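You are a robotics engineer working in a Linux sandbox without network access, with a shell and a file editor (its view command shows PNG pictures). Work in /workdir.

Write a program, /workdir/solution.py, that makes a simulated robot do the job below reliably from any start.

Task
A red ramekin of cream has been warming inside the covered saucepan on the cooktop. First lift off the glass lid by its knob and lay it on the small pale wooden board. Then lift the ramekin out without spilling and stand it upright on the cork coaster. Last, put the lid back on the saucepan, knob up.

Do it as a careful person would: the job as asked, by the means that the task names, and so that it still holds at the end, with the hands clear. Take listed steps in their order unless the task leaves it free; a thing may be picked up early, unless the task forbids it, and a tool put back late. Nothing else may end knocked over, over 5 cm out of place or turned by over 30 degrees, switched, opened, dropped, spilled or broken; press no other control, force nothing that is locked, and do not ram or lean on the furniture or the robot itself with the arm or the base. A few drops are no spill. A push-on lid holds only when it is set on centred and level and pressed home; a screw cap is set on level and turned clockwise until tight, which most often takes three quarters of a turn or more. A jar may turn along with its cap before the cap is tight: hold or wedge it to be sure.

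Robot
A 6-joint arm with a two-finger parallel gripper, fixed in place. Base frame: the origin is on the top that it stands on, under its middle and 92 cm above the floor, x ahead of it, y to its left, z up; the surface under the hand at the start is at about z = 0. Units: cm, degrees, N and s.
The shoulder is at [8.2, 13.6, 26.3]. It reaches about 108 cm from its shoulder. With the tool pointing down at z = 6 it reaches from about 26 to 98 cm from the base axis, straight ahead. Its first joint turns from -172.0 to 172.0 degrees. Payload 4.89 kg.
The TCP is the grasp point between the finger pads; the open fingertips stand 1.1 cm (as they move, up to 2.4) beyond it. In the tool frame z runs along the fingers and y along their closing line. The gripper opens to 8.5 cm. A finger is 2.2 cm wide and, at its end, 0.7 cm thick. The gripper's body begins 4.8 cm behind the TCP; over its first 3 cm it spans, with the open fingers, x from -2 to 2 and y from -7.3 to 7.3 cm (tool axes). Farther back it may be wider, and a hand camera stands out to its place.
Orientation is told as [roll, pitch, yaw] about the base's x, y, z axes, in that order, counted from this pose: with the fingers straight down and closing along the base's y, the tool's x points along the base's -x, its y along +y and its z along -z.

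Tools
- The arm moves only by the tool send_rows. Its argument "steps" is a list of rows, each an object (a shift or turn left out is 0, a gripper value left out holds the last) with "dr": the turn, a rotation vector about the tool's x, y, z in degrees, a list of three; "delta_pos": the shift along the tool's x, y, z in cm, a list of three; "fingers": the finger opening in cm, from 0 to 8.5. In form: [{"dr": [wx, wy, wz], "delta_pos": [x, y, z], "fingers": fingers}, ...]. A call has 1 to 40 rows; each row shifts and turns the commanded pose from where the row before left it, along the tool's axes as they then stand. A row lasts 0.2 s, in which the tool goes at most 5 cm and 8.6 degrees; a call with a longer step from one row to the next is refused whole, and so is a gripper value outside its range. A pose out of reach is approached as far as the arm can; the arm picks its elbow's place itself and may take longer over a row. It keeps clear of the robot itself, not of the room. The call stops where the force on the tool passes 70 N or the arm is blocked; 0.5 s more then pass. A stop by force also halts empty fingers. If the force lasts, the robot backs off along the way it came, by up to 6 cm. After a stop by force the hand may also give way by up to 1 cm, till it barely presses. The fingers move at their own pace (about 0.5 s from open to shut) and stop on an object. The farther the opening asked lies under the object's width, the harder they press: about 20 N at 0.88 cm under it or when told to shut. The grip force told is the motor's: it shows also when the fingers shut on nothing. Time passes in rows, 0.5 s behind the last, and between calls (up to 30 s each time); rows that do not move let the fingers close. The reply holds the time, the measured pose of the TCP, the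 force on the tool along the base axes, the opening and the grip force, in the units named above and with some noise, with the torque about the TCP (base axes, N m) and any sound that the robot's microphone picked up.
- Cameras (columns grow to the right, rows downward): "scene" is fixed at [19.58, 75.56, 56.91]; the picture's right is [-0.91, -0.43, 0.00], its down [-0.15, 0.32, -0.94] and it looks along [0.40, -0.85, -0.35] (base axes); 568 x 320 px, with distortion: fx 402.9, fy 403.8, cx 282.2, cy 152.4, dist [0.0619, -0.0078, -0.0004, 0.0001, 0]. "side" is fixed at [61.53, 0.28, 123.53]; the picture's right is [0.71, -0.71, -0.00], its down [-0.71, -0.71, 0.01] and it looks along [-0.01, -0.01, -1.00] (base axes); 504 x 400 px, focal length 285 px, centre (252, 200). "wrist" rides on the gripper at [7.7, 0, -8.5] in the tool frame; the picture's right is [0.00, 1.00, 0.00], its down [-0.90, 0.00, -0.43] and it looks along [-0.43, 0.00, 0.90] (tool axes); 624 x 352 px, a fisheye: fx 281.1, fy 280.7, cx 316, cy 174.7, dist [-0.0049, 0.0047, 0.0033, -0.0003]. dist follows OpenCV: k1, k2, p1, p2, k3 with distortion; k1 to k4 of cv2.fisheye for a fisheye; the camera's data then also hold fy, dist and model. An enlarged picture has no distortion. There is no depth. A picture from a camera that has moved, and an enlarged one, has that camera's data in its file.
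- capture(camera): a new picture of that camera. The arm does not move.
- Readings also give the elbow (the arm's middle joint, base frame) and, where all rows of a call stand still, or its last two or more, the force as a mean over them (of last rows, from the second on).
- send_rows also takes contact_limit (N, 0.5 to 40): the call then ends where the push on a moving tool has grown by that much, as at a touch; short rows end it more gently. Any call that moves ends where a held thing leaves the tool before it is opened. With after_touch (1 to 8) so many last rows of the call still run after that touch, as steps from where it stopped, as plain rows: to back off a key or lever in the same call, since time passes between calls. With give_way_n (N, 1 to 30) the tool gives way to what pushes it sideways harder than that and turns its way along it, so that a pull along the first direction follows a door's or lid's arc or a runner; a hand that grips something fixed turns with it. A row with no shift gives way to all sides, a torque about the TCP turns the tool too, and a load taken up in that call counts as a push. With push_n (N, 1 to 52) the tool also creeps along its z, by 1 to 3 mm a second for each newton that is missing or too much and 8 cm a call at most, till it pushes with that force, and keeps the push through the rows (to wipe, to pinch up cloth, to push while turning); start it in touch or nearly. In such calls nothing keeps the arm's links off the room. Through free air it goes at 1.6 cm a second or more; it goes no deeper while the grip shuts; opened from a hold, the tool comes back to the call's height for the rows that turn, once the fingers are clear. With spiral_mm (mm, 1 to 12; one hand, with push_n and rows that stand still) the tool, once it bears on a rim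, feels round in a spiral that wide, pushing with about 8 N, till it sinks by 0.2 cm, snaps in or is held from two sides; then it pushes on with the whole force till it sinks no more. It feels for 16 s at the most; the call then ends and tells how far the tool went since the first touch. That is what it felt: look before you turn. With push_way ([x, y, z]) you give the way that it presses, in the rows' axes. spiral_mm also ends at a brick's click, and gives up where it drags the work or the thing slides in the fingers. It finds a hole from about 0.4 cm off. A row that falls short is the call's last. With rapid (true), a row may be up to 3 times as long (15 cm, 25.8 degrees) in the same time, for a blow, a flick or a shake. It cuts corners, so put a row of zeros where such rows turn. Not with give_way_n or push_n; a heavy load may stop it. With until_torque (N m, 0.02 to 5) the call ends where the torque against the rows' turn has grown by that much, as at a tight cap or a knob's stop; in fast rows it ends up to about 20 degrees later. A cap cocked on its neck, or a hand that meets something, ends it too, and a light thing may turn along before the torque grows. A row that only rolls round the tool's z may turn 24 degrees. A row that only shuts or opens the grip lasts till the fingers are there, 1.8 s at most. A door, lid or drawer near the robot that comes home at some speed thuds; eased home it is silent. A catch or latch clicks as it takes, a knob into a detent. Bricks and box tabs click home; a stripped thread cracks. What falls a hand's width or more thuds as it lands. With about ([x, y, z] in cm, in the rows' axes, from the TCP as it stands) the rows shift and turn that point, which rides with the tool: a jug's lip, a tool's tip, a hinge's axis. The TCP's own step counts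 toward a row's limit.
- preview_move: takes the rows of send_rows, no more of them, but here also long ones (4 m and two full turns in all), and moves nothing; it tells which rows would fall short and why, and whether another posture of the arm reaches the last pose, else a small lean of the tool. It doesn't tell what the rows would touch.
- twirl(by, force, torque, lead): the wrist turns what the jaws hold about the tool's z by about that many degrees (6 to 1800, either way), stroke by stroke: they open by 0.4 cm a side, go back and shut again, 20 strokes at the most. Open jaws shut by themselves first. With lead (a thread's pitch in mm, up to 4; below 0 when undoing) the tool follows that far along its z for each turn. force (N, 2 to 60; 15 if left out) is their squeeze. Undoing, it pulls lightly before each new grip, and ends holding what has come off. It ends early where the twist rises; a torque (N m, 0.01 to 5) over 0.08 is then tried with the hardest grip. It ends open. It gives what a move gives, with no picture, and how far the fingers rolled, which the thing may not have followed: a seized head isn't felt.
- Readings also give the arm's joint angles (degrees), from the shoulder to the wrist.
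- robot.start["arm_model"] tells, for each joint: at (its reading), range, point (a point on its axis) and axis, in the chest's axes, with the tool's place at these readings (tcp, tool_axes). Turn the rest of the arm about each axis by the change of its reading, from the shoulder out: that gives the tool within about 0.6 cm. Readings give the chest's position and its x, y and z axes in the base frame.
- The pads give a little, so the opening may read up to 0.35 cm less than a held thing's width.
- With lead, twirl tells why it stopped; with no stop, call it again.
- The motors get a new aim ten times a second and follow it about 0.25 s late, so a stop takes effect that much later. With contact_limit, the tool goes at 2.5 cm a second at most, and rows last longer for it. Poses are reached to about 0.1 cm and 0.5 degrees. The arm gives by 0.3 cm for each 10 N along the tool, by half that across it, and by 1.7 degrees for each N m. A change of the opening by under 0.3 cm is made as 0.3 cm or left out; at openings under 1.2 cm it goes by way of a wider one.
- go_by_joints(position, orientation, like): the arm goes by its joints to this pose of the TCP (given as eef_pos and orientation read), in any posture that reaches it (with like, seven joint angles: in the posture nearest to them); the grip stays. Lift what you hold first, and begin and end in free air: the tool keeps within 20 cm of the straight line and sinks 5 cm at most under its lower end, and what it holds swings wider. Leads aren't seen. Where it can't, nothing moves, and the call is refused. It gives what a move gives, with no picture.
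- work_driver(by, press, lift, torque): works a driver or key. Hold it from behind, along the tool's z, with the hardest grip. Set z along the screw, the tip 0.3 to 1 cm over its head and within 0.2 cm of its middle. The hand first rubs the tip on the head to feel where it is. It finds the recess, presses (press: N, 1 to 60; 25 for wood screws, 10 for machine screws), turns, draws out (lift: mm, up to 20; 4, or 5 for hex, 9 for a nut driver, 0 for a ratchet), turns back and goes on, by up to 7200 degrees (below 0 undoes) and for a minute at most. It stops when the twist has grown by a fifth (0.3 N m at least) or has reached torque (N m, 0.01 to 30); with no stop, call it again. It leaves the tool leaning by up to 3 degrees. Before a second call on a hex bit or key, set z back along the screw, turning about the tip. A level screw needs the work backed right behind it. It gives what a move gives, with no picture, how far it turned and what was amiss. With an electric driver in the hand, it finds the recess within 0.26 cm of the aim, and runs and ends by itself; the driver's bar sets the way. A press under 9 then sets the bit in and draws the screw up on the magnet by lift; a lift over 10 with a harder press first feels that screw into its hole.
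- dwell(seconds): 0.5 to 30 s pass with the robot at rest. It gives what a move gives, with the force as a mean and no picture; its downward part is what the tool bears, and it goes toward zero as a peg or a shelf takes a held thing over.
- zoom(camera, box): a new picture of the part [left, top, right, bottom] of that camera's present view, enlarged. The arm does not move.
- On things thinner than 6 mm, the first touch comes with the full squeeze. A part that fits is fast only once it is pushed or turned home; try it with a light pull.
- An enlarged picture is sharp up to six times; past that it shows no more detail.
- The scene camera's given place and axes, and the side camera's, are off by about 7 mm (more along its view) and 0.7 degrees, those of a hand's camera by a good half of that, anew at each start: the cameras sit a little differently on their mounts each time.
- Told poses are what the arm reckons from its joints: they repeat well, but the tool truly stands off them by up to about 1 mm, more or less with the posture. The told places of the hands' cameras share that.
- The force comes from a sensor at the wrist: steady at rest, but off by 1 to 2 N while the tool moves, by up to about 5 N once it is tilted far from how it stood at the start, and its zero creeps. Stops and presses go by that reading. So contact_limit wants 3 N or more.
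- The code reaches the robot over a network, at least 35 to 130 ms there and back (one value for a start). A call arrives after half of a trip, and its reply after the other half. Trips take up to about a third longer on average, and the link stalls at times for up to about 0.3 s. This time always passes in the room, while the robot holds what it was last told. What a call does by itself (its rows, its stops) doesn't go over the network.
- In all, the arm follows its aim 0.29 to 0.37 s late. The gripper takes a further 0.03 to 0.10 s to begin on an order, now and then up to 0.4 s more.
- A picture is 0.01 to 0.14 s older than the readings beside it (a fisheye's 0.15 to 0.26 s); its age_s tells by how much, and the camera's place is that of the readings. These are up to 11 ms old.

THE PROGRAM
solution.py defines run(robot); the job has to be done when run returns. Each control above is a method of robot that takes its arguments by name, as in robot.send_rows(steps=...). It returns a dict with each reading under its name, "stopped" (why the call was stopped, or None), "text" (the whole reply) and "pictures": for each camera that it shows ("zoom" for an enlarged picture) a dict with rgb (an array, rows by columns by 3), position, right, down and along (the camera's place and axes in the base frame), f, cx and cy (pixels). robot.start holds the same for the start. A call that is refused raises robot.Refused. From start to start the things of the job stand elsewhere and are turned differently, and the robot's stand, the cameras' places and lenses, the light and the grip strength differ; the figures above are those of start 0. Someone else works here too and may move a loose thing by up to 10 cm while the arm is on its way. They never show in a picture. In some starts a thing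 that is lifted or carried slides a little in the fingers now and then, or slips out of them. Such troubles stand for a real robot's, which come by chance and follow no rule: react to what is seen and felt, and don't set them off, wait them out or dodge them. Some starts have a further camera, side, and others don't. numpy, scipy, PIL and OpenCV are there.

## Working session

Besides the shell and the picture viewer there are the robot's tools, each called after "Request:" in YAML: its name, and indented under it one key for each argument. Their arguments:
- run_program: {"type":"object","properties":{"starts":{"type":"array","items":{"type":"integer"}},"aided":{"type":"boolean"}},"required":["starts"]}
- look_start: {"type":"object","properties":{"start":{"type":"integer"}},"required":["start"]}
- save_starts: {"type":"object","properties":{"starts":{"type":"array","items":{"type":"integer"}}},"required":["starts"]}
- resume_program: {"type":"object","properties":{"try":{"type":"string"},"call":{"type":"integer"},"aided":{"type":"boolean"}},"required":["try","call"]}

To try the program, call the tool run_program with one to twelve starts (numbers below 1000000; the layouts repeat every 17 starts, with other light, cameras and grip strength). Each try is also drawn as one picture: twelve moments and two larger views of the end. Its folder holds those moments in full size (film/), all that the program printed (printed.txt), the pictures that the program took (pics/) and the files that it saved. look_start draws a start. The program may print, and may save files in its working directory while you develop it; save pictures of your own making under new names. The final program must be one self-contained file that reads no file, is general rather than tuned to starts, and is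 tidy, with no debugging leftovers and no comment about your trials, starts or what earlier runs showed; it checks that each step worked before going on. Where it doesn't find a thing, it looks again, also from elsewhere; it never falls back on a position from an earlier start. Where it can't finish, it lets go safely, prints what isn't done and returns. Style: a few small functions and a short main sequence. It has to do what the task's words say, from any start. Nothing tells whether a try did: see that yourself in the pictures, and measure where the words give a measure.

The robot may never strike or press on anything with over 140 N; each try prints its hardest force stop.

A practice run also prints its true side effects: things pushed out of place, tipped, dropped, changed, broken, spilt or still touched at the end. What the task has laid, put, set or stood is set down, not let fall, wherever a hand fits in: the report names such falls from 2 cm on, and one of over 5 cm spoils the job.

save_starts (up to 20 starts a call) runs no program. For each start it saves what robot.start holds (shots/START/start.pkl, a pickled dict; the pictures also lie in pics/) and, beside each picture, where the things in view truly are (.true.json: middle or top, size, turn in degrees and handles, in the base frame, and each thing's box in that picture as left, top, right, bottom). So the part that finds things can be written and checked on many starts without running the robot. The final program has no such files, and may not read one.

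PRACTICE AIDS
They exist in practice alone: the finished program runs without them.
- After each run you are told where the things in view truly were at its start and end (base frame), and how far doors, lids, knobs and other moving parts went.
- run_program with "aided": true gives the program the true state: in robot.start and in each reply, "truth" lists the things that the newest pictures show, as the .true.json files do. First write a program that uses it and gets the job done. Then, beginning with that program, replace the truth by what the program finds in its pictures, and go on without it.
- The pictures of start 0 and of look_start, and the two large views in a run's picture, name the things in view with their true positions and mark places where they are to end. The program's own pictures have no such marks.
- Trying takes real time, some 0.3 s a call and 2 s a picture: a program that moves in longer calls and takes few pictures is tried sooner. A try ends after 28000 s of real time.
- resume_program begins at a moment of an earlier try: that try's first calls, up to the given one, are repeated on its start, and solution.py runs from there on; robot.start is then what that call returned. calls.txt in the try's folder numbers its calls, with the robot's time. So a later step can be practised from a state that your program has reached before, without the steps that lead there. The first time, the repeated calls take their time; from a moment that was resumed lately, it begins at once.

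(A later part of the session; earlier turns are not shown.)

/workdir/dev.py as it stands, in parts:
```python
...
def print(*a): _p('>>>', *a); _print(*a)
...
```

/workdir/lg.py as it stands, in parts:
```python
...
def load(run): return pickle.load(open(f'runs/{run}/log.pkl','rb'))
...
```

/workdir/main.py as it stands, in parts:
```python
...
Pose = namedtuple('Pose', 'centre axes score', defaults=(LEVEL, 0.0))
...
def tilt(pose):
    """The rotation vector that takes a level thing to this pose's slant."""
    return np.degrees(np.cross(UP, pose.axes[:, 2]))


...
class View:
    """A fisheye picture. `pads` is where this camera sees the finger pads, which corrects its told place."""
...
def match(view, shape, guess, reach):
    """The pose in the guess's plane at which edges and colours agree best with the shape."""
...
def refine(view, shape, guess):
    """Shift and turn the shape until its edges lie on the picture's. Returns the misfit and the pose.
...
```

```bash
cd /workdir && cut -c1-200 runs/039_start3517/dbg.txt | awk '/mv t115/,/mv t281/' | grep -v "^mv t1[5-9]\|^mv t20"; cut -c1-200 runs/039_start3517/dbg.txt | awk '/mv t315/,/mv t460/' | grep "held\|grip\|>>>"
```

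```text
mv t115 [91.2 27.8  8.8] ori [0.3, 0.0, 18.2] err [ 0.02  0.02 -0.03] F [-1.0, 0.8, 0.9] T [-0.1, -0.15, 0.01] w 8.52 elb 30.1  
grip 6.8 8.13 25.6 [-0.5, -0.1, 2.0]
mv t118 [91.2 27.8 12.8] ori [0.3, 0.0, 18.2] err [ 0.01  0.   -0.03] F [0.0, 1.1, -1.3] T  w 8.13 elb 27.5  
  fit held ramekin reach 1.5 z 13 score 0.63 [91.04 27.76 14.94] tilt [-0.  -0.4] intool [ 0.19 -0.02 -2.2 ] ERR [0.04 0.06 0.04] 0 0.5s
mv t121 [90.7 27.7 16.7] ori [0.3, 0.0, 18.1] err [ 0.02 -0.02 -0.03] F [-0.4, -0.2, -1.2] T  w 8.19 elb 27.0  
mv t124 [85.9 26.1 35. ] ori [0.3, 0.0, 18.2] err [-0.01 -0.05 -0.01] F [0.1, -0.2, -1.1] T  w 8.19 elb 22.9  
mv t132 [ 43.6 -21.3  35. ] ori [0.3, 0.4, 22.8] err [-0.02  0.07  0.06] F [0.1, 1.2, -1.1] T  w 8.19 elb 112.5  
  fit held ramekin reach 1.5 z 35 score 0.76 [ 43.42 -21.31  34.14] tilt [-0.4  0.6] intool [ 0.2  -0.03  0.92] ERR [ 0.02 -0.01  0.04] 1 0.2s
  fit  coaster reach 12 z 35 score 0.73 [ 42.08 -21.99   0.8 ] tilt [0. 0.]  ERR [0.28 0.01 0.  ] 0 0.1s
mv t139 [ 42.2 -21.9  22. ] ori [0.5, -0.1, 23.1] err [ 0.04  0.01 -0.05] F [-0.3, 1.2, -0.6] T [-0.17, -0.04, 0.01] w 8.19 elb 127.4  
  fit held ramekin reach 1.5 z 22 score 0.73 [ 42.16 -21.95  20.98] tilt [ 0.4 -0.4] intool [ 0.15 -0.02  0.97] ERR [ 0.06 -0.05 -0.02] 0 0.4s
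  mid coaster 1.2 0.34 [0. 0. 0.]
  mid coaster 12 0.34 [0. 0. 0.]
mv t146 [ 42.2 -21.9   9.5] ori [-0.2, 0.1, 23.0] err [-0.02  0.09  0.11] F [-2.2, 3.4, 0.8] T [-0.29, -0.15, -0.02] w 8.19 elb 135.7  
mv t147 [ 42.2 -21.9   4.5] ori [0.2, 0.1, 23.0] err [-0.03  0.12  4.98] F [-2.0, 2.3, -1.5] T [-0.13, -0.03, -0.08] w 8.19 elb 135.5 stopped in row 3: the force on the tool changed by as much a 
  fit held ramekin reach 1.5 z 9 score 0.79 [ 42.02 -21.91   8.53] tilt [-0.1 -0.1] intool [ 0.2  -0.04  0.92] ERR [ 0.12 -0.01  0.03] 1 0.3s
>>> Setback: the ramekin did not come to rest at the right height.
grip 8.5 8.52 0.1 [-0.4, 0.5, 1.2]
  fit  coaster reach 12 z 35 score 0.78 [ 41.77 -22.13   0.8 ] tilt [0. 0.]  ERR [-0.03 -0.13  0.  ] 0 0.1s
  fit  ramekin reach 12 z 35 score 0.87 [91.22 27.8  10.73] tilt [ 0.3 -0.9]  ERR [ 0.22 -0.   -0.17] 0 0.7s
  fit  saucepan reach 12 z 35 score 0.88 [91.2  27.81 15.5 ] tilt [0. 0.]  ERR [0.19 0.02 0.  ] 0 0.1s
  fit  ramekin reach 2.5 z 20 score 0.85 [91.05 27.77 10.97] tilt [0.1 0.5]  ERR [ 0.05 -0.03  0.07] 0 0.2s
  fit  ramekin reach 2.5 z 13 score 0.83 [91.02 27.79 10.96] tilt [ 0.  -0.2]  ERR [ 0.02 -0.01  0.06] 0 0.3s
mv t210 [91.2 27.8  8.8] ori [-0.1, 0.4, 17.9] err [ 0.03  0.03 -0.03] F [0.5, 0.1, 1.2] T [0.0, 0.07, 0.01] w 8.52 elb 28.8  
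grip 6.8 8.01 25.9 [0.5, 0.5, 2.2]
mv t213 [91.2 27.9 12.8] ori [-0.1, 0.5, 18.4] err [-0.02  0.01 -0.02] F [0.4, 0.9, -1.7] T  w 8.01 elb 26.3  
  fit held ramekin reach 1.5 z 13 score 0.63 [90.87 27.8  15.16] tilt [1.7 0.4] intool [ 0.35  0.02 -2.41] ERR [-0.13  0.    0.26] 0 0.4s
mv t216 [90.4 27.6 16.8] ori [-0.1, 0.4, 18.4] err [-0.02 -0.09  0.01] F [0.6, 0.9, -1.4] T  w 8.01 elb 27.5  
mv t219 [85.8 26.  35. ] ori [-0.1, 0.5, 18.4] err [-0.05  0.02 -0.02] F [0.2, 0.2, -1.2] T  w 7.92 elb 22.7  
mv t226 [ 43.6 -21.3  35. ] ori [-2.1, 0.3, 22.8] err [-0.18  0.12 -0.28] F [-0.1, 0.0, -1.1] T  w 7.92 elb 114.6  
  fit held ramekin reach 1.5 z 35 score 0.54 [ 44.89 -20.71  33.64] tilt [-0.1  5.8] intool [-1.55 -0.05  1.08] ERR [ 1.69  0.59 -3.76] 4 0.4s
  fit  coaster reach 12 z 35 score 0.75 [ 42.04 -22.06   0.8 ] tilt [0. 0.]  ERR [ 0.24 -0.06  0.  ] 0 0.1s
mv t234 [ 40.5 -22.6  22. ] ori [-4.0, -4.9, 23.3] err [ 0.03  0.05 -0.04] F [0.4, -0.1, -0.7] T [0.04, 0.09, 0.0] w 7.92 elb 133.6  
  fit held ramekin reach 1.5 z 22 score 0.56 [ 41.43 -22.33  21.52] tilt [-0.7  6.8] intool [-0.88 -0.13  0.52] ERR [ 1.23  0.27 -3.08] 9 0.4s
  mid coaster 1.2 0.63 [-0.2  0.   0. ]
  mid coaster 12 0.63 [-0.2  0.   0. ]
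mv t241 [ 41.1 -22.3   8.8] ori [-5.8, -11.5, 24.1] err [0.   0.03 0.08] F [-0.1, -0.6, -0.1] T [0.1, 0.04, 0.02] w 7.92 elb 144.7  
mv t246 [ 41.1 -22.3   3.8] ori [-5.8, -11.5, 24.1] err [ 0.06  0.02 -0.02] F [0.9, -0.2, -0.9] T [0.05, 0.15, 0.0] w 7.92 elb 145.3  
  fit held ramekin reach 1.5 z 4 score 0.54 [ 41.81 -22.     3.49] tilt [-2.3  2.5] intool [-0.63  0.02  0.45] ERR [ 1.01  0.3  -3.01] 16 0.5s
>>> Setback: the ramekin did not come to rest at the right height.
mv t249 [ 41.2 -22.3   7.8] ori [-5.8, -11.5, 24.1] err [-0.06  0.02 -0.01] F [0.2, 0.0, -1.2] T  w 7.92 elb 144.9  
mv t253 [ 41.1 -22.2  35. ] ori [-5.8, -11.6, 24.1] err [-0.07  0.04 -0.03] F [0.6, -0.3, 0.1] T  w 7.92 elb 122.5  
mv t261 [92.1 28.2 35. ] ori [-5.0, -14.6, 19.3] err [ 0.02  0.03 -0.07] F [-0.4, -0.3, -0.6] T  w 7.83 elb 27.3  
mv t264 [90.1 27.5 18.8] ori [0.2, 0.2, 18.7] err [-0.03  0.06 -0.01] F [0.0, 0.2, -0.2] T  w 7.83 elb 27.4  
mv t270 [91.2 27.9 11.3] ori [0.2, 0.2, 18.7] err [ 0.1  -0.1   0.04] F [0.1, 1.0, -0.8] T [-0.13, 0.02, 0.01] w 7.83 elb 27.7  
mv t273 [91.2 27.9  7.8] ori [0.2, 0.3, 18.7] err [-0.03  0.04  0.4 ] F [1.3, 0.3, 0.9] T [-0.02, 0.18, 0.01] w 7.83 elb 29.5 stopped in row 14: the force on the tool changed by as much  
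   !! ramekin [90.9, 27.8, 9.1] -> [90.9, 27.8, 8.8] -33.0 0
grip 8.5 8.52 0.0 [0.9, -0.1, 0.4]
mv t277 [91.2 27.9 12.2] ori [0.2, 0.3, 18.7] err [-0.    0.01 -0.03] F [0.3, -0.3, -0.5] T  w 8.52 elb 27.2  
mv t280 [85.8 26.2 35. ] ori [0.2, 0.3, 18.7] err [0.02 0.01 0.04] F [-0.6, -0.4, 0.6] T  w 8.52 elb 22.2  
mv t288 [ 39.1 -20.2  35. ] ori [0.2, -0.3, -31.8] err [-0.17  0.25 -0.04] F [0.1, -0.1, 0.8] T  w 8.52 elb 118.5  
  fit  coaster reach 12 z 35 score 0.75 [ 41.83 -22.15   0.8 ] tilt [0. 0.]  ERR [ 0.03 -0.15  0.  ] 0 0.1s
mv t296 [85.9 26.1 35. ] ori [0.1, 0.4, 18.0] err [-0.08  0.08 -0.29] F [-0.1, -0.3, 0.3] T  w 8.52 elb 22.6  
  fit  ramekin reach 12 z 35 score 0.88 [91.17 27.78 10.75] tilt [ 1.2 -0.8]  ERR [ 0.27 -0.02 -0.15] 0 0.6s
  fit  saucepan reach 12 z 35 score 0.88 [91.22 27.81 15.5 ] tilt [0. 0.]  ERR [0.21 0.02 0.  ] 0 0.1s
mv t305 [90.2 27.5 19.5] ori [-0.2, 0.0, 18.0] err [0.05 0.04 0.06] F [0.1, -0.3, 1.0] T [0.06, 0.02, 0.01] w 8.52 elb 26.6  
  fit  ramekin reach 2.5 z 20 score 0.84 [90.98 27.77 10.95] tilt [0.1 0.6]  ERR [ 0.08 -0.03  0.05] 0 0.5s
mv t309 [91.2 27.9 13. ] ori [0.1, -0.1, 18.4] err [ 0.04  0.   -0.03] F [-0.3, -0.4, 0.4] T [0.06, -0.02, 0.0] w 8.52 elb 27.5  
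  fit  ramekin reach 2.5 z 13 score 0.83 [90.94 27.8  10.95] tilt [ 0.1 -0.2]  ERR [ 0.04 -0.    0.05] 0 0.3s
mv t311 [91.2 27.9 12.9] ori [0.1, -0.1, 18.4] err [-0.07 -0.01 -0.05] F [0.1, -0.6, 1.3] T [0.09, 0.03, 0.01] w 8.52 elb 28.0  
mv t315 [91.2 27.9  8.7] ori [0.2, -0.1, 17.9] err [-0.02 -0.01  0.  ] F [-0.1, 0.1, 0.5] T [0.0, -0.01, 0.01] w 8.52 elb 30.3  
grip 6.8 7.92 25.9 [-0.5, 0.7, 2.2]
mv t318 [91.2 27.9 12.8] ori [0.2, -0.1, 17.9] err [ 0.04  0.01 -0.02] F [1.0, 0.3, -1.3] T  w 8.01 elb 27.6  
  fit held ramekin reach 1.5 z 13 score 0.79 [91.05 27.81 11.72] tilt [-0.1 -1.2] intool [ 0.18 -0.02  1.04] ERR [ 0.05  0.01 -0.08] 0 0.3s
mv t321 [91.2 27.9  8.8] ori [0.2, -0.1, 17.9] err [0.04 0.02 3.12] F [-0.1, 0.0, -0.4] T [0.01, -0.01, 0.02] w 8.01 elb 28.3 stopped in row 7: the force on the tool changed by as much a 
grip 8.5 8.52 0.1 [0.0, 0.1, 1.3]
>>> Setback: the ramekin slid in the fingers.
mv t324 [90.8 27.8 15.9] ori [0.2, 0.0, 17.9] err [ 0.04 -0.    0.  ] F [0.3, -0.5, 0.2] T  w 8.52 elb 27.1  
mv t327 [85.9 26.1 35. ] ori [0.2, 0.0, 17.9] err [-0.02  0.02 -0.01] F [0.5, -0.1, -0.2] T  w 8.52 elb 23.1  
mv t329 [85.9 26.2 35. ] ori [0.2, 0.0, 18.4] err [-0.02  0.   -0.02] F [0.8, -0.2, 0.1] T  w 8.52 elb 23.1  
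  fit  ramekin reach 12 z 35 score 0.88 [91.18 27.79 10.72] tilt [ 0.7 -0.8]  ERR [ 0.18 -0.01 -0.18] 0 0.6s
  fit  saucepan reach 12 z 35 score 0.89 [91.16 27.81 15.5 ] tilt [0. 0.]  ERR [0.15 0.02 0.  ] 0 0.1s
mv t338 [90.2 27.5 19.5] ori [-0.3, 0.2, 17.9] err [ 0.08 -0.11  0.03] F [0.1, 0.7, 1.2] T [-0.1, 0.04, 0.0] w 8.52 elb 26.2  
  fit  ramekin reach 2.5 z 20 score 0.85 [91.05 27.82 10.92] tilt [0.  0.6]  ERR [0.05 0.02 0.02] 0 0.6s
mv t343 [91.1 27.9 12.9] ori [0.2, 0.0, 18.4] err [-0.03 -0.02  0.07] F [-0.2, 0.0, 1.0] T [0.01, -0.02, 0.01] w 8.52 elb 27.9  
  fit  ramekin reach 2.5 z 13 score 0.83 [91.   27.79 10.97] tilt [-0.1 -0.2]  ERR [ 0.   -0.01  0.07] 0 0.4s
mv t345 [91.2 27.8 13. ] ori [-0.1, -0.5, 17.9] err [ 0.07 -0.01 -0.02] F [0.1, 0.5, 1.1] T [-0.05, 0.02, 0.01] w 8.52 elb 28.7  
mv t348 [91.2 27.8  8.8] ori [-0.1, -0.5, 17.9] err [-0.01  0.02 -0.06] F [0.8, 0.4, 0.8] T [-0.03, 0.14, 0.0] w 8.52 elb 31.5  
grip 6.8 7.92 25.8 [-0.1, 0.3, 1.6]
mv t352 [91.1 27.9 12.8] ori [-0.1, -0.5, 17.9] err [-0.01 -0.01  0.02] F [0.5, 0.5, -1.2] T  w 7.95 elb 29.2  
  fit held ramekin reach 1.5 z 13 score 0.75 [90.96 27.75 11.98] tilt [-0.3 -1.9] intool [ 0.2  -0.04  0.78] ERR [-0.04  0.05 -0.02] 1 0.3s
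mv t354 [91.1 27.9  8.8] ori [-0.1, -0.4, 17.9] err [-0.04 -0.02  3.04] F [0.2, 0.6, -0.4] T [-0.08, 0.03, 0.0] w 7.95 elb 29.9 stopped in row 7: the force on the tool changed by as much a 
grip 8.5 8.52 0.0 [0.4, 0.5, 1.3]
>>> Setback: the ramekin slid in the fingers.
mv t358 [91.  27.8 15.8] ori [-0.1, -0.5, 17.9] err [ 0.08  0.03 -0.02] F [0.3, 0.6, 0.1] T  w 8.52 elb 26.5  
mv t361 [86.1 26.2 35. ] ori [-0.1, -0.5, 17.9] err [0.07 0.04 0.01] F [0.2, 0.2, 0.8] T  w 8.52 elb 22.5  
mv t362 [85.9 26.1 35. ] ori [-0.3, 0.2, 17.9] err [-0.04  0.04  0.  ] F [0.7, -0.8, 0.7] T  w 8.52 elb 22.1  
  fit  ramekin reach 12 z 35 score 0.89 [91.18 27.71 10.76] tilt [ 0.4 -0.7]  ERR [ 0.18  0.01 -0.14] 0 0.6s
  fit  saucepan reach 12 z 35 score 0.87 [91.18 27.82 15.5 ] tilt [0. 0.]  ERR [0.17 0.03 0.  ] 0 0.1s
mv t371 [90.2 27.4 19.6] ori [0.0, 0.1, 18.3] err [-0.01  0.05  0.03] F [0.4, 0.3, 0.3] T [-0.03, 0.05, 0.01] w 8.52 elb 26.4  
  fit  ramekin reach 2.5 z 20 score 0.85 [91.03 27.7  10.97] tilt [-0.   0.8]  ERR [0.03 0.   0.07] 0 0.4s
mv t376 [91.2 27.8 13. ] ori [0.0, 0.1, 18.3] err [0.02 0.   0.02] F [0.6, 0.4, 0.4] T [-0.04, 0.1, 0.01] w 8.52 elb 27.0  
  fit  ramekin reach 2.5 z 13 score 0.83 [90.97 27.72 10.98] tilt [ 0.1 -0.2]  ERR [-0.03  0.02  0.08] 0 0.3s
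mv t378 [91.2 27.8 13. ] ori [0.5, -0.1, 17.7] err [-0.05 -0.01 -0.01] F [0.6, 0.1, 0.2] T [0.01, 0.1, 0.01] w 8.52 elb 28.2  
mv t381 [91.2 27.8  8.8] ori [0.5, -0.1, 17.7] err [ 0.01  0.01 -0.03] F [0.6, 0.0, 1.0] T [0.02, 0.09, 0.02] w 8.52 elb 30.4  
grip 6.8 7.92 25.5 [0.3, 0.1, 2.0]
mv t385 [91.2 27.8 12.8] ori [0.5, -0.1, 17.7] err [-0.03  0.03 -0.04] F [0.2, 0.0, -2.1] T  w 7.92 elb 28.1  
  fit held ramekin reach 1.5 z 13 score 0.64 [90.79 27.78 15.1 ] tilt [-1.   0.8] intool [ 0.38  0.09 -2.36] ERR [-0.11  0.08  0.2 ] 0 0.6s
mv t388 [90.7 27.7 16.7] ori [0.5, -0.1, 17.7] err [0.01 0.05 0.01] F [0.3, 0.2, -1.8] T  w 7.92 elb 27.0  
mv t391 [86.  26.2 35. ] ori [0.5, -0.1, 17.7] err [-0.07  0.05 -0.01] F [0.5, -0.5, -1.5] T  w 7.92 elb 23.3  
mv t398 [ 43.7 -21.4  35. ] ori [0.9, -1.3, 23.0] err [ 0.07 -0.01  0.16] F [0.7, 0.3, -1.3] T  w 7.92 elb 112.4  
  fit held ramekin reach 1.5 z 35 score 0.66 [ 43.51 -21.54  37.33] tilt [ 1.  -1.3] intool [ 0.22 -0.03 -2.18] ERR [ 0.01 -0.04  0.03] 1 0.5s
  fit  coaster reach 12 z 35 score 0.75 [ 42.04 -21.98   0.8 ] tilt [0. 0.]  ERR [0.24 0.02 0.  ] 0 0.1s
mv t406 [ 42.2 -21.9  22. ] ori [0.4, 0.4, 23.0] err [-0.04 -0.02  0.03] F [0.1, 0.3, -1.0] T [-0.03, 0.01, 0.01] w 7.92 elb 127.4  
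  fit held ramekin reach 1.5 z 22 score 0.74 [ 42.29 -21.87  24.11] tilt [-0.6  0.6] intool [-0.09 -0.03 -2.08] ERR [ 0.39  0.13 -0.09] 0 0.4s
  mid coaster 1.2 0.44 [0. 0. 0.]
  mid coaster 12 0.44 [0. 0. 0.]
mv t415 [ 42.  -22.    6.4] ori [0.7, -0.3, 23.0] err [ 0.01  0.   -0.05] F [1.0, -0.8, -1.5] T [0.14, 0.15, 0.02] w 7.92 elb 136.5  
mv t418 [ 42.  -22.    1.4] ori [0.7, -0.3, 23.0] err [0.02 0.06 1.59] F [0.2, 0.1, 0.1] T [0.07, 0.08, 0.0] w 7.92 elb 137.0 stopped in row 14: the force on the tool changed by as much  
  fit held ramekin reach 1.5 z 3 score 0.63 [ 41.75 -22.03   5.17] tilt [-0.7 -4.1] intool [ 0.25 -0.02 -2.17] ERR [-0.05  0.07 -0.03] 2 0.5s
grip 8.5 8.49 0.0 [-1.6, 1.7, -0.8]
mv t422 [ 41.9 -21.8   7.5] ori [0.8, -0.4, 22.8] err [-0.07 -0.07 -0.02] F [-2.2, 0.8, -1.2] T  w 8.49 elb 136.4  
  fit  ramekin reach 2.5 z 7 score 0.73 [ 41.93 -22.09   4.95] tilt [ 0.4 -1.2]  ERR [ 0.13  0.01 -0.05] 0 0.4s
mv t425 [ 41.9 -21.9  11.4] ori [0.7, -0.3, 23.0] err [ 0.04 -0.02  0.03] F [0.7, -0.7, 0.2] T  w 8.52 elb 134.8  
mv t429 [ 41.9 -21.9  35. ] ori [0.7, -0.3, 23.0] err [-0.02 -0.01 -0.02] F [0.6, -0.9, -0.4] T  w 8.52 elb 113.9  
mv t432 [ 38.9 -20.3  35. ] ori [0.3, -0.1, -31.5] err [-0.03  0.    0.  ] F [1.0, -1.8, -0.2] T  w 8.52 elb 118.2  
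  fit  coaster reach 12 z 35 score 0.32 [ 43.54 -10.98   0.8 ] tilt [0. 0.]  ERR [ 1.74 11.02  0.  ] 0 0.1s
>>> Done: stand the ramekin on the coaster.
mv t438 [54.  12.9 35. ] ori [-0.1, 0.5, 14.9] err [ 0.02 -0.01 -0.09] F [-0.2, -0.9, 0.7] T  w 8.52 elb 104.0  
  fit  lid reach 12 z 35 score 0.89 [57.54 13.77  4.1 ] tilt [ 0.4 -0.5]  ERR [ 0.24 -0.03 -0.1 ] 0 1.1s
mv t450 [57.5 13.7 12.1] ori [-0.1, -6.2, 14.9] err [0.04 0.06 0.07] F [0.8, -0.5, 0.5] T [0.09, 0.14, 0.02] w 8.52 elb 121.5  
  fit  lid reach 2.5 z 12 score 0.83 [57.43 13.8   4.22] tilt [-0.1 -0.5]  ERR [ 0.13 -0.    0.02] 0 0.7s
mv t452 [57.4 13.8 12.3] ori [-0.1, -6.2, 14.9] err [ 0.06  0.   -0.04] F [1.7, -0.3, 0.4] T [0.05, 0.25, 0.02] w 8.52 elb 121.7  
mv t455 [57.4 13.8  8.8] ori [-0.1, -6.2, 14.9] err [-0.01  0.04 -0.04] F [0.5, -0.6, 0.8] T [0.09, 0.09, 0.02] w 8.52 elb 122.8  
grip 2.8 4.05 25.5 [-1.4, -0.4, 4.1]
mv t459 [57.4 13.8 12.7] ori [-0.1, -6.2, 14.9] err [-0.05  0.    0.07] F [1.5, -0.8, -2.5] T  w 4.05 elb 121.7  
  fit held lid reach 1.5 z 13 score 0.62 [57.33 13.82  8.38] tilt [ 0.1 -0.8] intool [ 0.47 -0.03  4.39] ERR [0.13 0.02 0.08] 0 0.6s
mv t462 [57.3 13.8 16.8] ori [-0.1, -6.2, 14.9] err [-0.04 -0.06 -0.05] F [0.9, -0.5, -2.7] T  w 4.05 elb 119.9  
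mv t465 [57.3 13.8 35. ] ori [-0.1, -6.2, 14.9] err [ 0.11 -0.02  0.06] F [-0.3, -0.7, -2.0] T  w 4.05 elb 104.4  
mv t469 [87.9 26.7 35. ] ori [0.2, -5.0, 18.3] err [-0.    0.11 -0.14] F [0.3, -0.3, -2.3] T  w 4.05 elb 25.9  
  fit held lid reach 1.5 z 35 score 0.66 [87.73 26.84 29.91] tilt [0.7 0.7] intool [0.54 0.01 4.92] ERR [0.03 0.04 0.11] 1 0.6s
  fit  saucepan reach 12 z 35 score 0.75 [91.17 27.74 15.5 ] tilt [0. 0.]  ERR [ 0.16 -0.06  0.  ] 0 0.1s
mv t475 [90.7 27.6 26.9] ori [-0.7, -5.6, 18.4] err [-0.02  0.03  0.02] F [1.0, 0.1, -1.2] T [-0.01, 0.18, 0.01] w 4.05 elb 27.3  
  fit held lid reach 1.5 z 27 score 0.68 [90.66 27.6  22.  ] tilt [-0.1 -0.1] intool [0.56 0.01 4.94] ERR [0.06 0.   0.1 ] 0 0.6s
  mid saucepan 1.2 0.45 [0. 0. 0.]
  mid saucepan 12 0.45 [0. 0. 0.]
mv t478 [91.2 27.8 24.5] ori [-0.7, -5.7, 17.9] err [-0.01 -0.06  0.06] F [0.3, -0.5, -2.0] T [0.08, 0.06, 0.02] w 4.05 elb 28.6  
mv t481 [91.2 27.8 19.5] ori [-0.7, -5.6, 17.9] err [-0.02  0.03  1.72] F [-0.3, 0.0, -1.0] T [0.04, 0.19, 0.01] w 4.05 elb 32.7 stopped in row 14: the force on the tool changed by as much  
  fit held lid reach 1.5 z 21 score 0.63 [91.23 27.78 16.2 ] tilt [ 0.  -0.3] intool [0.48 0.01 4.97] ERR [ 0.13 -0.02  0.1 ] 0 0.7s
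grip 8.5 8.52 0.0 [0.8, -0.7, 0.8]
mv t486 [91.2 27.8 25.7] ori [-0.7, -5.6, 17.9] err [ 0.01  0.   -0.06] F [0.5, 0.0, 0.0] T  w 8.52 elb 26.4  
  fit  lid reach 2.5 z 26 score 0.86 [91.19 27.75 16.08] tilt [ 0.1 -1.4]  ERR [ 0.09 -0.05 -0.02] 0 0.5s
mv t489 [90.  27.4 29.7] ori [-0.7, -5.6, 17.9] err [-0.   -0.06  0.02] F [1.4, 0.3, 0.6] T  w 8.52 elb 26.7  
mv t490 [88.2 26.8 35. ] ori [-0.7, -5.7, 17.9] err [0.02 0.   0.02] F [0.8, -0.2, 0.5] T  w 8.52 elb 25.2  
mv t492 [86. 26. 35.] ori [0.1, -0.1, 17.8] err [-0.04  0.03  0.02] F [0.7, -0.4, 0.7] T  w 8.52 elb 23.3  
  fit  saucepan reach 12 z 35 score 0.34 [85.64 23.74 15.5 ] tilt [0. 0.]  ERR [-5.37 -4.05  0.  ] 0 0.1s
>>> Done: put the lid back on the saucepan.
mv t498 [46.6 -7.4 35. ] ori [0.0, 0.1, -10.1] err [ 0.13 -0.18 -0.04] F [1.0, -0.8, 0.8] T  w 8.52 elb 115.0  
grip 6.8 7.92 25.9 [-0.5, 0.7, 2.2]
  fit held ramekin reach 1.5 z 13 score 0.79 [91.05 27.81 11.72] tilt [-0.1 -1.2] intool [ 0.18 -0.02  1.04] ERR [ 0.05  0.01 -0.08] 0 0.3s
grip 8.5 8.52 0.1 [0.0, 0.1, 1.3]
>>> Setback: the ramekin slid in the fingers.
grip 6.8 7.92 25.8 [-0.1, 0.3, 1.6]
  fit held ramekin reach 1.5 z 13 score 0.75 [90.96 27.75 11.98] tilt [-0.3 -1.9] intool [ 0.2  -0.04  0.78] ERR [-0.04  0.05 -0.02] 1 0.3s
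grip 8.5 8.52 0.0 [0.4, 0.5, 1.3]
>>> Setback: the ramekin slid in the fingers.
grip 6.8 7.92 25.5 [0.3, 0.1, 2.0]
  fit held ramekin reach 1.5 z 13 score 0.64 [90.79 27.78 15.1 ] tilt [-1.   0.8] intool [ 0.38  0.09 -2.36] ERR [-0.11  0.08  0.2 ] 0 0.6s
  fit held ramekin reach 1.5 z 35 score 0.66 [ 43.51 -21.54  37.33] tilt [ 1.  -1.3] intool [ 0.22 -0.03 -2.18] ERR [ 0.01 -0.04  0.03] 1 0.5s
  fit held ramekin reach 1.5 z 22 score 0.74 [ 42.29 -21.87  24.11] tilt [-0.6  0.6] intool [-0.09 -0.03 -2.08] ERR [ 0.39  0.13 -0.09] 0 0.4s
  fit held ramekin reach 1.5 z 3 score 0.63 [ 41.75 -22.03   5.17] tilt [-0.7 -4.1] intool [ 0.25 -0.02 -2.17] ERR [-0.05  0.07 -0.03] 2 0.5s
grip 8.5 8.49 0.0 [-1.6, 1.7, -0.8]
>>> Done: stand the ramekin on the coaster.
grip 2.8 4.05 25.5 [-1.4, -0.4, 4.1]
  fit held lid reach 1.5 z 13 score 0.62 [57.33 13.82  8.38] tilt [ 0.1 -0.8] intool [ 0.47 -0.03  4.39] ERR [0.13 0.02 0.08] 0 0.6s
  fit held lid reach 1.5 z 35 score 0.66 [87.73 26.84 29.91] tilt [0.7 0.7] intool [0.54 0.01 4.92] ERR [0.03 0.04 0.11] 1 0.6s
  fit held lid reach 1.5 z 27 score 0.68 [90.66 27.6  22.  ] tilt [-0.1 -0.1] intool [0.56 0.01 4.94] ERR [0.06 0.   0.1 ] 0 0.6s
  fit held lid reach 1.5 z 21 score 0.63 [91.23 27.78 16.2 ] tilt [ 0.  -0.3] intool [0.48 0.01 4.97] ERR [ 0.13 -0.02  0.1 ] 0 0.7s
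grip 8.5 8.52 0.0 [0.8, -0.7, 0.8]
>>> Done: put the lid back on the saucepan.
```

```bash
cd /workdir && grep -n "" runs/039_start3517/calls.txt | sed -n 18,26p; grep -n "" runs/039_start3517/calls.txt | sed -n 48,56p; cat > solution.py <<'EOF'
def run(robot):
    s = robot.start
    print({k: s[k] for k in ('eef_pos','gripper_width','grasp_force')})
    w = s['gripper_width']
    for o in (w - 1.3, w - 2, 0, w - 1.3):
        r = robot.send_rows(steps=[{'fingers': o}]); r = robot.dwell(seconds=1); print(round(o, 1), r['gripper_width'], r['grasp_force'])
EOF
cat pv.py; ls runs/*/log.pkl | wc -l
```

```text
18:18 34.9 s send_rows
19:19 35.0 s capture
20:20 42.6 s send_rows
21:21 42.8 s capture
22:22 44.6 s send_rows
23:23 47.9 s send_rows
24:24 49.5 s send_rows
25:25 51.7 s send_rows
26:26 51.8 s capture
48:48 109.3 s capture
49:49 111.1 s send_rows
50:50 114.7 s send_rows
51:51 115.9 s send_rows
52:52 118.1 s send_rows
53:53 118.2 s capture
54:54 121.1 s send_rows
55:55 124.1 s send_rows
56:56 131.5 s send_rows
"""Views rebuilt from a run's saved pictures."""
import json,os,numpy as np
from PIL import Image
import main as M
def views(d):
    out=[]
    for f in sorted(f for f in os.listdir(d+'/pics') if f.endswith('wrist.json'))[1:]:
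        j=json.load(open(d+'/pics/'+f)); j['rgb']=np.array(Image.open(d+'/pics/'+f[:-4]+'png').convert('RGB'))
        r,dn,al=[np.array(j[x]) for x in('right','down','along')]
        a=np.radians(25.4); z=-np.sin(a)*dn+np.cos(a)*al; x=-np.cos(a)*dn-np.sin(a)*al
        out.append((j,np.array(j['position'])-7.7*x+8.5*z,np.stack([x,r,z],1)))
    v=M.View(*out[0],M.PADS_IN_TOOL); j,t,A=out[0]
    p=M.fit(v,M.PADS,M.Pose(t+A@M.PADS_IN_TOOL.centre,A@M.PADS_IN_TOOL.axes),2.5,np.arange(-1.2,1.3,0.15))
    pads=M.Pose((p.centre-t)@A,A.T@p.axes)
    return [M.View(*o,pads) for o in out]
def survey_views(d):
    V=views(d); res={}
    for sh in (M.COASTER,M.BOARD):
        for v in V[1:9]:
            p=M.fit(v,sh,M.Pose(M.at(v.tcp,0)),8,sh.heights)
            if p.score>sh.sure and abs(M.apart(p.centre,v.tcp)-3.5)<1.2: res[sh.name]=(v,p); break
    return res
72
```

Request:
resume_program:
  try: "039_start3517"
  call: 51

```text
start 3517: the program ran to its end; ended at 127 s after 8 calls; force stops 0; side effects: ramekin is still touched; picture: runs/040_start3517/film.png
truly, at the start (base frame, cm): saucepan lid middle [91.0, 27.8, 17.7], turned -45.0 degrees; wooden trivet middle [57.3, 13.9, 1.5], turned -15.0 degrees; ramekin middle [91.0, 27.8, 8.8], turned -45.0 degrees; cork coaster middle [41.8, -22.0, 0.4], turned -134.0 degrees; saucepan middle [96.9, 21.9, 11.1], turned -45.0 degrees; air fryer temperature dial middle [51.6, -38.4, 27.9], turned to 0.0 degrees (shut 0.0, open 180.0); air fryer time dial middle [45.5, -44.5, 27.9], turned to 0.0 degrees (shut 0.0, open 180.0); microwave time dial middle [53.7, -18.5, 14.0], turned to 0.0 degrees (shut 0.0, open 240.0); air fryer middle [49.5, -42.4, 14.9], turned -135.0 degrees; microwave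 start button middle [52.7, -20.9, 6.0], slid to -0.0 (shut 0.0, open 0.3); air fryer basket middle [44.8, -37.7, 6.7], slid to 0.0 (shut 0.0, open 19.0); microwave middle [78.4, -19.0, 13.0], turned -135.0 degrees; microwave door middle [70.9, -4.3, 13.7], turned to 0.0 degrees (shut 0.0, open 95.0); wine glass middle [38.5, -56.2, 13.1], turned -45.0 degrees
truly, at the end (base frame, cm): saucepan lid middle [57.3, 13.8, 5.9], turned -48.0 degrees; wooden trivet middle [57.3, 13.9, 1.5], turned -15.0 degrees; ramekin middle [91.0, 27.8, 8.8], turned -45.0 degrees; cork coaster middle [41.8, -22.0, 0.4], turned -134.0 degrees; saucepan middle [96.9, 21.9, 11.1], turned -45.0 degrees; cooktop middle [98.8, 35.5, 3.1], turned -135.0 degrees; right cooktop dial middle [73.7, 32.4, 5.5], turned to 0.0 degrees (shut 0.0, open 150.0); towel drawer middle [93.0, 29.4, -17.1], slid to 0.0 (shut 0.0, open 41.0); cooktop cord middle [117.5, 4.4, 1.3]; microwave door middle [70.9, -4.3, 13.7], turned to 0.0 degrees (shut 0.0, open 95.0)
truly, parts that move: air fryer temperature dial turns from 0 (shut) to 180 (open) degrees: 0 at the start, 0 to 0 on the way, 0 at the end; air fryer time dial turns from 0 (shut) to 180 (open) degrees: 0 at the start, 0 to 0 on the way, 0 at the end; microwave time dial turns from 0 (shut) to 240 (open) degrees: 0 at the start, 0 to 0 on the way, 0 at the end; microwave start button slides from 0 (shut) to 3 (open) mm: -0 at the start, -0 to -0 on the way, -0 at the end; air fryer basket slides from 0 (shut) to 190 (open) mm: 0 at the start, 0 to 0 on the way, 0 at the end; microwave door turns from 0 (shut) to 95 (open) degrees: 0 at the start, 0 to 0 on the way, 0 at the end; right cooktop dial turns from 0 (shut) to 150 (open) degrees: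 0 at the start, 0 to 0 on the way, 0 at the end; left cooktop dial turns from 0 (shut) to 150 (open) degrees: 0 at the start, 0 to 0 on the way, 0 at the end
{'eef_pos': [91.22, 27.85, 8.75], 'gripper_width': 8.13, 'grasp_force': 25.7}
6.8 8.13 25.6
6.1 8.13 25.6
0 8.13 25.9
6.8 8.13 26.1
```

```bash
cd /workdir && cat > t50.py <<'EOF'
import pickle,glob,numpy as np,main as M
np.set_printoptions(suppress=True,linewidth=200)
out=[]
for f in sorted(glob.glob('runs/*/log.pkl')):
    try: L=pickle.load(open(f,'rb'))
    except Exception as e: print(f,e); continue
    for i,e in enumerate(L):
        if len(e)<7: continue
        name,lens,tcp,axes,TR,w,pads=e
        if name in('ramekin','lid') and w<8.3 and TR:
            t=TR.get('ramekin' if name=='ramekin' else 'saucepan lid')
            if t is None: continue
            out.append((f,i,name,lens,tcp,axes,t,w,pads))
print(len(out), sum(o[2]=='ramekin' for o in out))
pickle.dump(out,open('held.pkl','wb'))
EOF
python t50.py
```

```text
runs/006_start5/log.pkl Ran out of input
438 146
```

```bash
cd /workdir && cat > t51.py <<'EOF'
import pickle,numpy as np,main as M,cv2
np.set_printoptions(suppress=True,linewidth=200)
H=pickle.load(open('held.pkl','rb'))
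S=[h for h in H if '039_' in h[0] and h[2]=='ramekin']
ims=[]
for f,i,name,lens,tcp,axes,t,w,pads in S:
    v=M.View(lens,tcp,axes,M.Pose(*pads))
    c=np.array(t['centre'])+2.1*M.UP
    print(i,tcp.round(1),((c-tcp)@axes).round(2),t['tilt'],w)
    im=lens['rgb'].copy()
    ims.append(im[:,112:512])
cv2.imwrite('d1.png',np.vstack([np.hstack(ims[0:3]),np.hstack(ims[4:7])])[...,::-1])
EOF
python t51.py
```

```text
19 [91.2 27.8 12.7] [ 0.26 -0.06 -2.16] 0 8.13
20 [ 43.6 -21.2  35.1] [ 0.21 -0.01  0.96] 1 8.19
21 [ 42.3 -21.9  22. ] [0.18 0.06 0.95] 0 8.19
22 [ 42.2 -21.8   9.4] [0.3  0.02 0.95] 1 8.19
27 [91.2 27.9 12.8] [ 0.22 -0.02 -2.15] 0 8.01
28 [ 43.4 -21.2  34.7] [ 0.25 -0.07 -2.68] 4 7.92
29 [ 40.5 -22.5  22. ] [ 0.09 -0.11 -2.66] 9 7.92
30 [ 41.2 -22.3   3.8] [-0.21 -0.17 -2.71] 16 7.92
35 [91.2 27.9 12.8] [ 0.23 -0.01  0.96] 0 8.01
39 [91.1 27.8 12.8] [ 0.18 -0.1   0.77] 1 7.95
43 [91.2 27.8 12.7] [ 0.29 -0.02 -2.16] 0 7.92
44 [ 43.7 -21.4  35.2] [ 0.22  0.02 -2.15] 1 7.92
45 [ 42.2 -21.9  22. ] [ 0.32  0.   -2.17] 0 7.92
46 [ 42.  -21.9   3. ] [ 0.23 -0.1  -2.19] 2 7.92
```

View /workdir/d1.png

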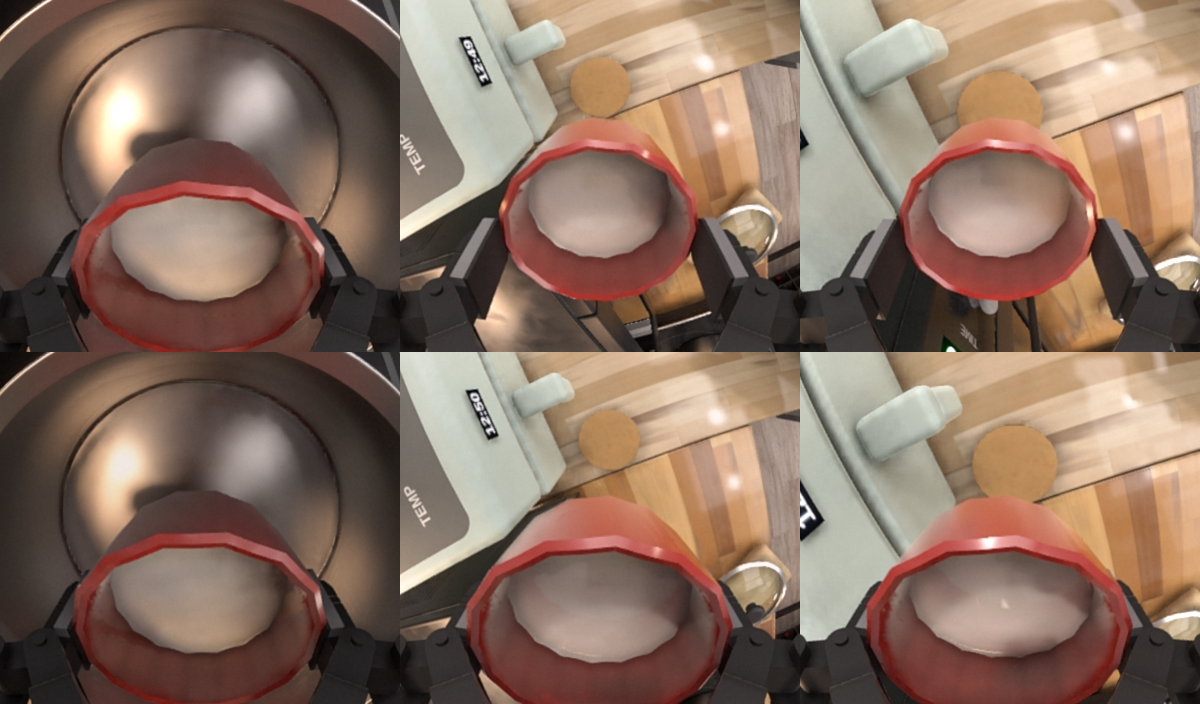

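```bash
cd /workdir && cat > t52.py <<'EOF'
import pickle,numpy as np,main as M,cv2
np.set_printoptions(suppress=True,linewidth=200)
H=pickle.load(open('held.pkl','rb'))
S=[h for h in H if '039_' in h[0] and h[2]=='ramekin' and h[1] in (20,27,28,29,44)]
for f,i,name,lens,tcp,axes,t,w,pads in S:
    v=M.View(lens,tcp,axes,M.Pose(*pads))
    c=np.array(t['centre'])+2.1*M.UP
    print(i,((c-tcp)@axes).round(2),t['tilt'],w)
    A=axes@M.FINGERS_DOWN
    for z in np.arange(-3.2,1.3,0.4):
        p=M.match(v,M.RAMEKIN,M.Pose(tcp+axes@[0.3,0,z],A),1.5)
        mf,q=M.refine(v,M.RAMEKIN,p)
        print('  %.1f'%z,((p.centre-tcp)@axes).round(2),'%.2f'%p.score,'->',((q.centre-tcp)@axes).round(2),M.tilt(q)[:2].round(1),'%.2f %.2f'%(mf,q.score))
EOF
python t52.py
```

```text
20 [ 0.21 -0.01  0.96] 1 8.19
  -3.2 [ 1.7  0.4 -3.2] 0.04 -> [ 1.63  0.63 -3.04] [ 2.4 -0. ] -0.12 0.04
  -2.8 [ 1.5  0.6 -2.8] 0.04 -> [ 1.38  0.9  -2.74] [0.7 0.9] -0.10 0.04
  -2.4 [ 1.5  0.6 -2.4] 0.06 -> [ 1.4   0.49 -2.15] [0.8 1.1] -0.16 0.06
  -2.0 [ 1.5  0.8 -2. ] 0.09 -> [ 2.    1.26 -2.04] [5.6 2.7] -0.23 0.09
  -1.6 [ 1.5  0.8 -1.6] 0.10 -> [ 1.45  0.74 -1.09] [4.6 2.2] -0.19 0.10
  -1.2 [ 1.3  0.8 -1.2] 0.19 -> [ 0.97  0.53 -0.95] [2.3 1.8] -0.21 0.19
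  -0.8 [ 0.9  0.6 -0.8] 0.20 -> [ 0.6   0.16 -0.43] [10.2  1.8] -0.28 0.20
  -0.4 [ 1.5  0.8 -0.4] 0.20 -> [ 0.58 -0.28  0.56] [2.2 3.3] -0.36 0.20
  -0.0 [1.3 0.4 0. ] 0.30 -> [0.36 0.09 0.7 ] [-2.1  1.5] -0.44 0.30
  0.4 [0.7 0.2 0.4] 0.48 -> [0.35 0.09 0.72] [-2.   1.3] -0.46 0.48
  0.8 [0.3 0.  0.8] 0.71 -> [ 0.19 -0.03  0.95] [-0.3  0.2] -0.54 0.71
  1.2 [0.1 0.  1.2] 0.78 -> [ 0.19 -0.03  0.93] [-0.2  0.6] -0.54 0.78
27 [ 0.22 -0.02 -2.15] 0 8.01
  -3.2 [ 1.3  0.8 -3.2] 0.25 -> [ 0.91  0.41 -2.95] [-0.5  3.8] -0.29 0.25
  -2.8 [ 0.7  0.4 -2.8] 0.33 -> [ 0.58  0.2  -2.45] [-3.2  1.3] -0.37 0.33
  -2.4 [ 0.5  0.  -2.4] 0.55 -> [ 0.38  0.05 -2.43] [0.9 0.5] -0.46 0.55
  -2.0 [ 0.3 -0.  -2. ] 0.70 -> [ 0.25 -0.04 -2.22] [-0.2 -0.3] -0.49 0.70
  -1.6 [-0.1 -0.2 -1.6] 0.64 -> [ 0.13 -0.12 -2.09] [ 1.  -1.9] -0.45 0.64
  -1.2 [-0.3 -0.4 -1.2] 0.50 -> [-0.08 -0.24 -1.78] [-0.3 -3.7] -0.37 0.50
  -0.8 [-0.7 -1.  -0.8] 0.41 -> [-0.68 -0.63 -0.94] [-3.1 -9. ] -0.28 0.41
  -0.4 [-0.5 -0.6 -0.4] 0.37 -> [-0.56 -0.4  -0.44] [-3.7  1.3] -0.19 0.37
  -0.0 [-0.3  0.4 -0. ] 0.37 -> [-0.51  0.66 -0.49] [5.8 8.3] -0.25 0.37
  0.4 [-0.3 -0.2  0.4] 0.44 -> [-0.2  -0.13  1.01] [ 1.5 -0.9] -0.29 0.44
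  0.8 [-0.5  0.   0.8] 0.54 -> [-1.33  0.16  1.47] [-2.7  7.6] -0.38 0.54
  1.2 [-0.7 -0.   1.2] 0.60 -> [-1.01  0.24  1.41] [-3.   4.6] -0.35 0.60
28 [ 0.25 -0.07 -2.68] 4 7.92
  -3.2 [ 0.7 -0.  -3.2] 0.33 -> [ 0.59  0.14 -3.06] [0.2 0.8] -0.33 0.33
  -2.8 [ 0.5  0.  -2.8] 0.57 -> [ 0.34 -0.01 -2.8 ] [-1.2 -3.5] -0.43 0.57
  -2.4 [ 0.3 -0.  -2.4] 0.62 -> [ 0.53  0.1  -2.93] [-1.1  0.2] -0.35 0.62
  -2.0 [ 0.1 -0.  -2. ] 0.49 -> [ 0.09 -0.04 -2.22] [ 2.3 -3. ] -0.25 0.49
  -1.6 [-0.5 -0.8 -1.6] 0.41 -> [-0.69 -0.86 -1.6 ] [  1.3 -11. ] -0.25 0.41
  -1.2 [-0.3 -0.4 -1.2] 0.43 -> [-0.4  -0.64 -1.38] [-5.7 -0.6] -0.21 0.43
  -0.8 [-0.7 -1.  -0.8] 0.41 -> [-0.79 -0.97 -0.75] [-8.4 -0.5] -0.23 0.41
  -0.4 [ 0.5 -0.2 -0.4] 0.44 -> [ 0.57  0.02 -0.18] [-1.3  2.9] -0.28 0.44
  -0.0 [ 0.1 -0.   0. ] 0.49 -> [-0.02 -0.05  0.4 ] [ 1.1 -3.7] -0.31 0.49
  0.4 [-0.5 -0.   0.4] 0.53 -> [-0.97  0.08  0.46] [-5.1  6.5] -0.39 0.53
  0.8 [-1.1 -0.   0.8] 0.54 -> [-1.28  0.21  0.85] [-3.2  5.1] -0.37 0.54
  1.2 [-1.1 -0.4  1.2] 0.43 -> [-1.21 -0.02  1.18] [-1.5  2.1] -0.31 0.43
29 [ 0.09 -0.11 -2.66] 9 7.92
  -3.2 [ 0.7  0.2 -3.2] 0.39 -> [ 0.62  0.07 -3.23] [-1.9 -8.1] -0.34 0.39
  -2.8 [ 0.5 -0.  -2.8] 0.56 -> [ 0.33  0.02 -2.78] [-0.5 -9.4] -0.42 0.56
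  -2.4 [ 0.3 -0.  -2.4] 0.58 -> [ 0.33  0.02 -2.79] [-0.5 -9.5] -0.42 0.58
  -2.0 [ 0.1  0.  -2. ] 0.61 -> [ 0.11 -0.02 -2.01] [ 0.1 -5.2] -0.27 0.61
  -1.6 [-0.3  0.  -1.6] 0.57 -> [-0.25 -0.38 -1.64] [ -3.2 -10. ] -0.21 0.57
  -1.2 [-0.5 -0.4 -1.2] 0.48 -> [-0.4  -0.33 -1.31] [-0.8 -7.8] -0.22 0.48
  -0.8 [-0.7 -0.8 -0.8] 0.45 -> [-0.64 -0.83 -1.06] [-5.8 -6. ] -0.21 0.45
  -0.4 [-0.9 -0.6 -0.4] 0.40 -> [-0.59 -0.52 -0.35] [-9.4 -1.5] -0.25 0.40
  -0.0 [-0.3  0.4  0. ] 0.44 -> [-0.66 -0.15  0.77] [-1.5  0.7] -0.31 0.44
  0.4 [-0.5  0.2  0.4] 0.51 -> [-1.2   0.22  0.96] [-2.5  2.7] -0.39 0.51
  0.8 [-0.9  0.2  0.8] 0.55 -> [-1.41  0.17  1.26] [-4.6  0.9] -0.39 0.55
  1.2 [-1.1  0.2  1.2] 0.52 -> [-1.12  0.11  1.27] [-2.1 -1.7] -0.36 0.52
44 [ 0.22  0.02 -2.15] 1 7.92
  -3.2 [ 1.3 -1.  -3.2] 0.15 -> [ 1.3  -0.65 -2.86] [4.5 2.9] -0.25 0.15
  -2.8 [ 0.7  0.6 -2.8] 0.24 -> [ 0.39  0.09 -2.36] [ 0.2 -0. ] -0.43 0.24
  -2.4 [ 0.5 -0.  -2.4] 0.47 -> [ 0.38  0.07 -2.42] [2.2 0.1] -0.43 0.47
  -2.0 [ 0.1  0.  -2. ] 0.70 -> [ 0.11 -0.1  -2.06] [ 1.9 -2.2] -0.44 0.70
  -1.6 [-0.1 -0.  -1.6] 0.65 -> [-0.17 -0.   -1.91] [3.  0.1] -0.35 0.65
  -1.2 [-0.3  0.  -1.2] 0.47 -> [-0.19 -0.24 -1.52] [ 3.9 -3.8] -0.29 0.47
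  -0.8 [-0.5 -0.4 -0.8] 0.39 -> [ 0.11 -0.1  -2.03] [ 2.1 -2.8] -0.40 0.39
  -0.4 [-0.5  0.4 -0.4] 0.41 -> [-0.58  0.45 -0.4 ] [4.1 3.2] -0.19 0.41
  -0.0 [-0.9 -0.8  0. ] 0.44 -> [-0.74 -0.9   0.04] [-8.   5.2] -0.24 0.44
  0.4 [ 0.5 -0.2  0.4] 0.48 -> [ 0.65 -0.11  0.66] [ 2.6 -4.9] -0.31 0.48
  0.8 [ 0.1 -0.2  0.8] 0.53 -> [ 0.26 -0.27  0.82] [ 3.8 -1.6] -0.31 0.53
  1.2 [-0.5 -0.2  1.2] 0.52 -> [-0.71 -0.54  0.96] [ 2.5 10.5] -0.33 0.52
```

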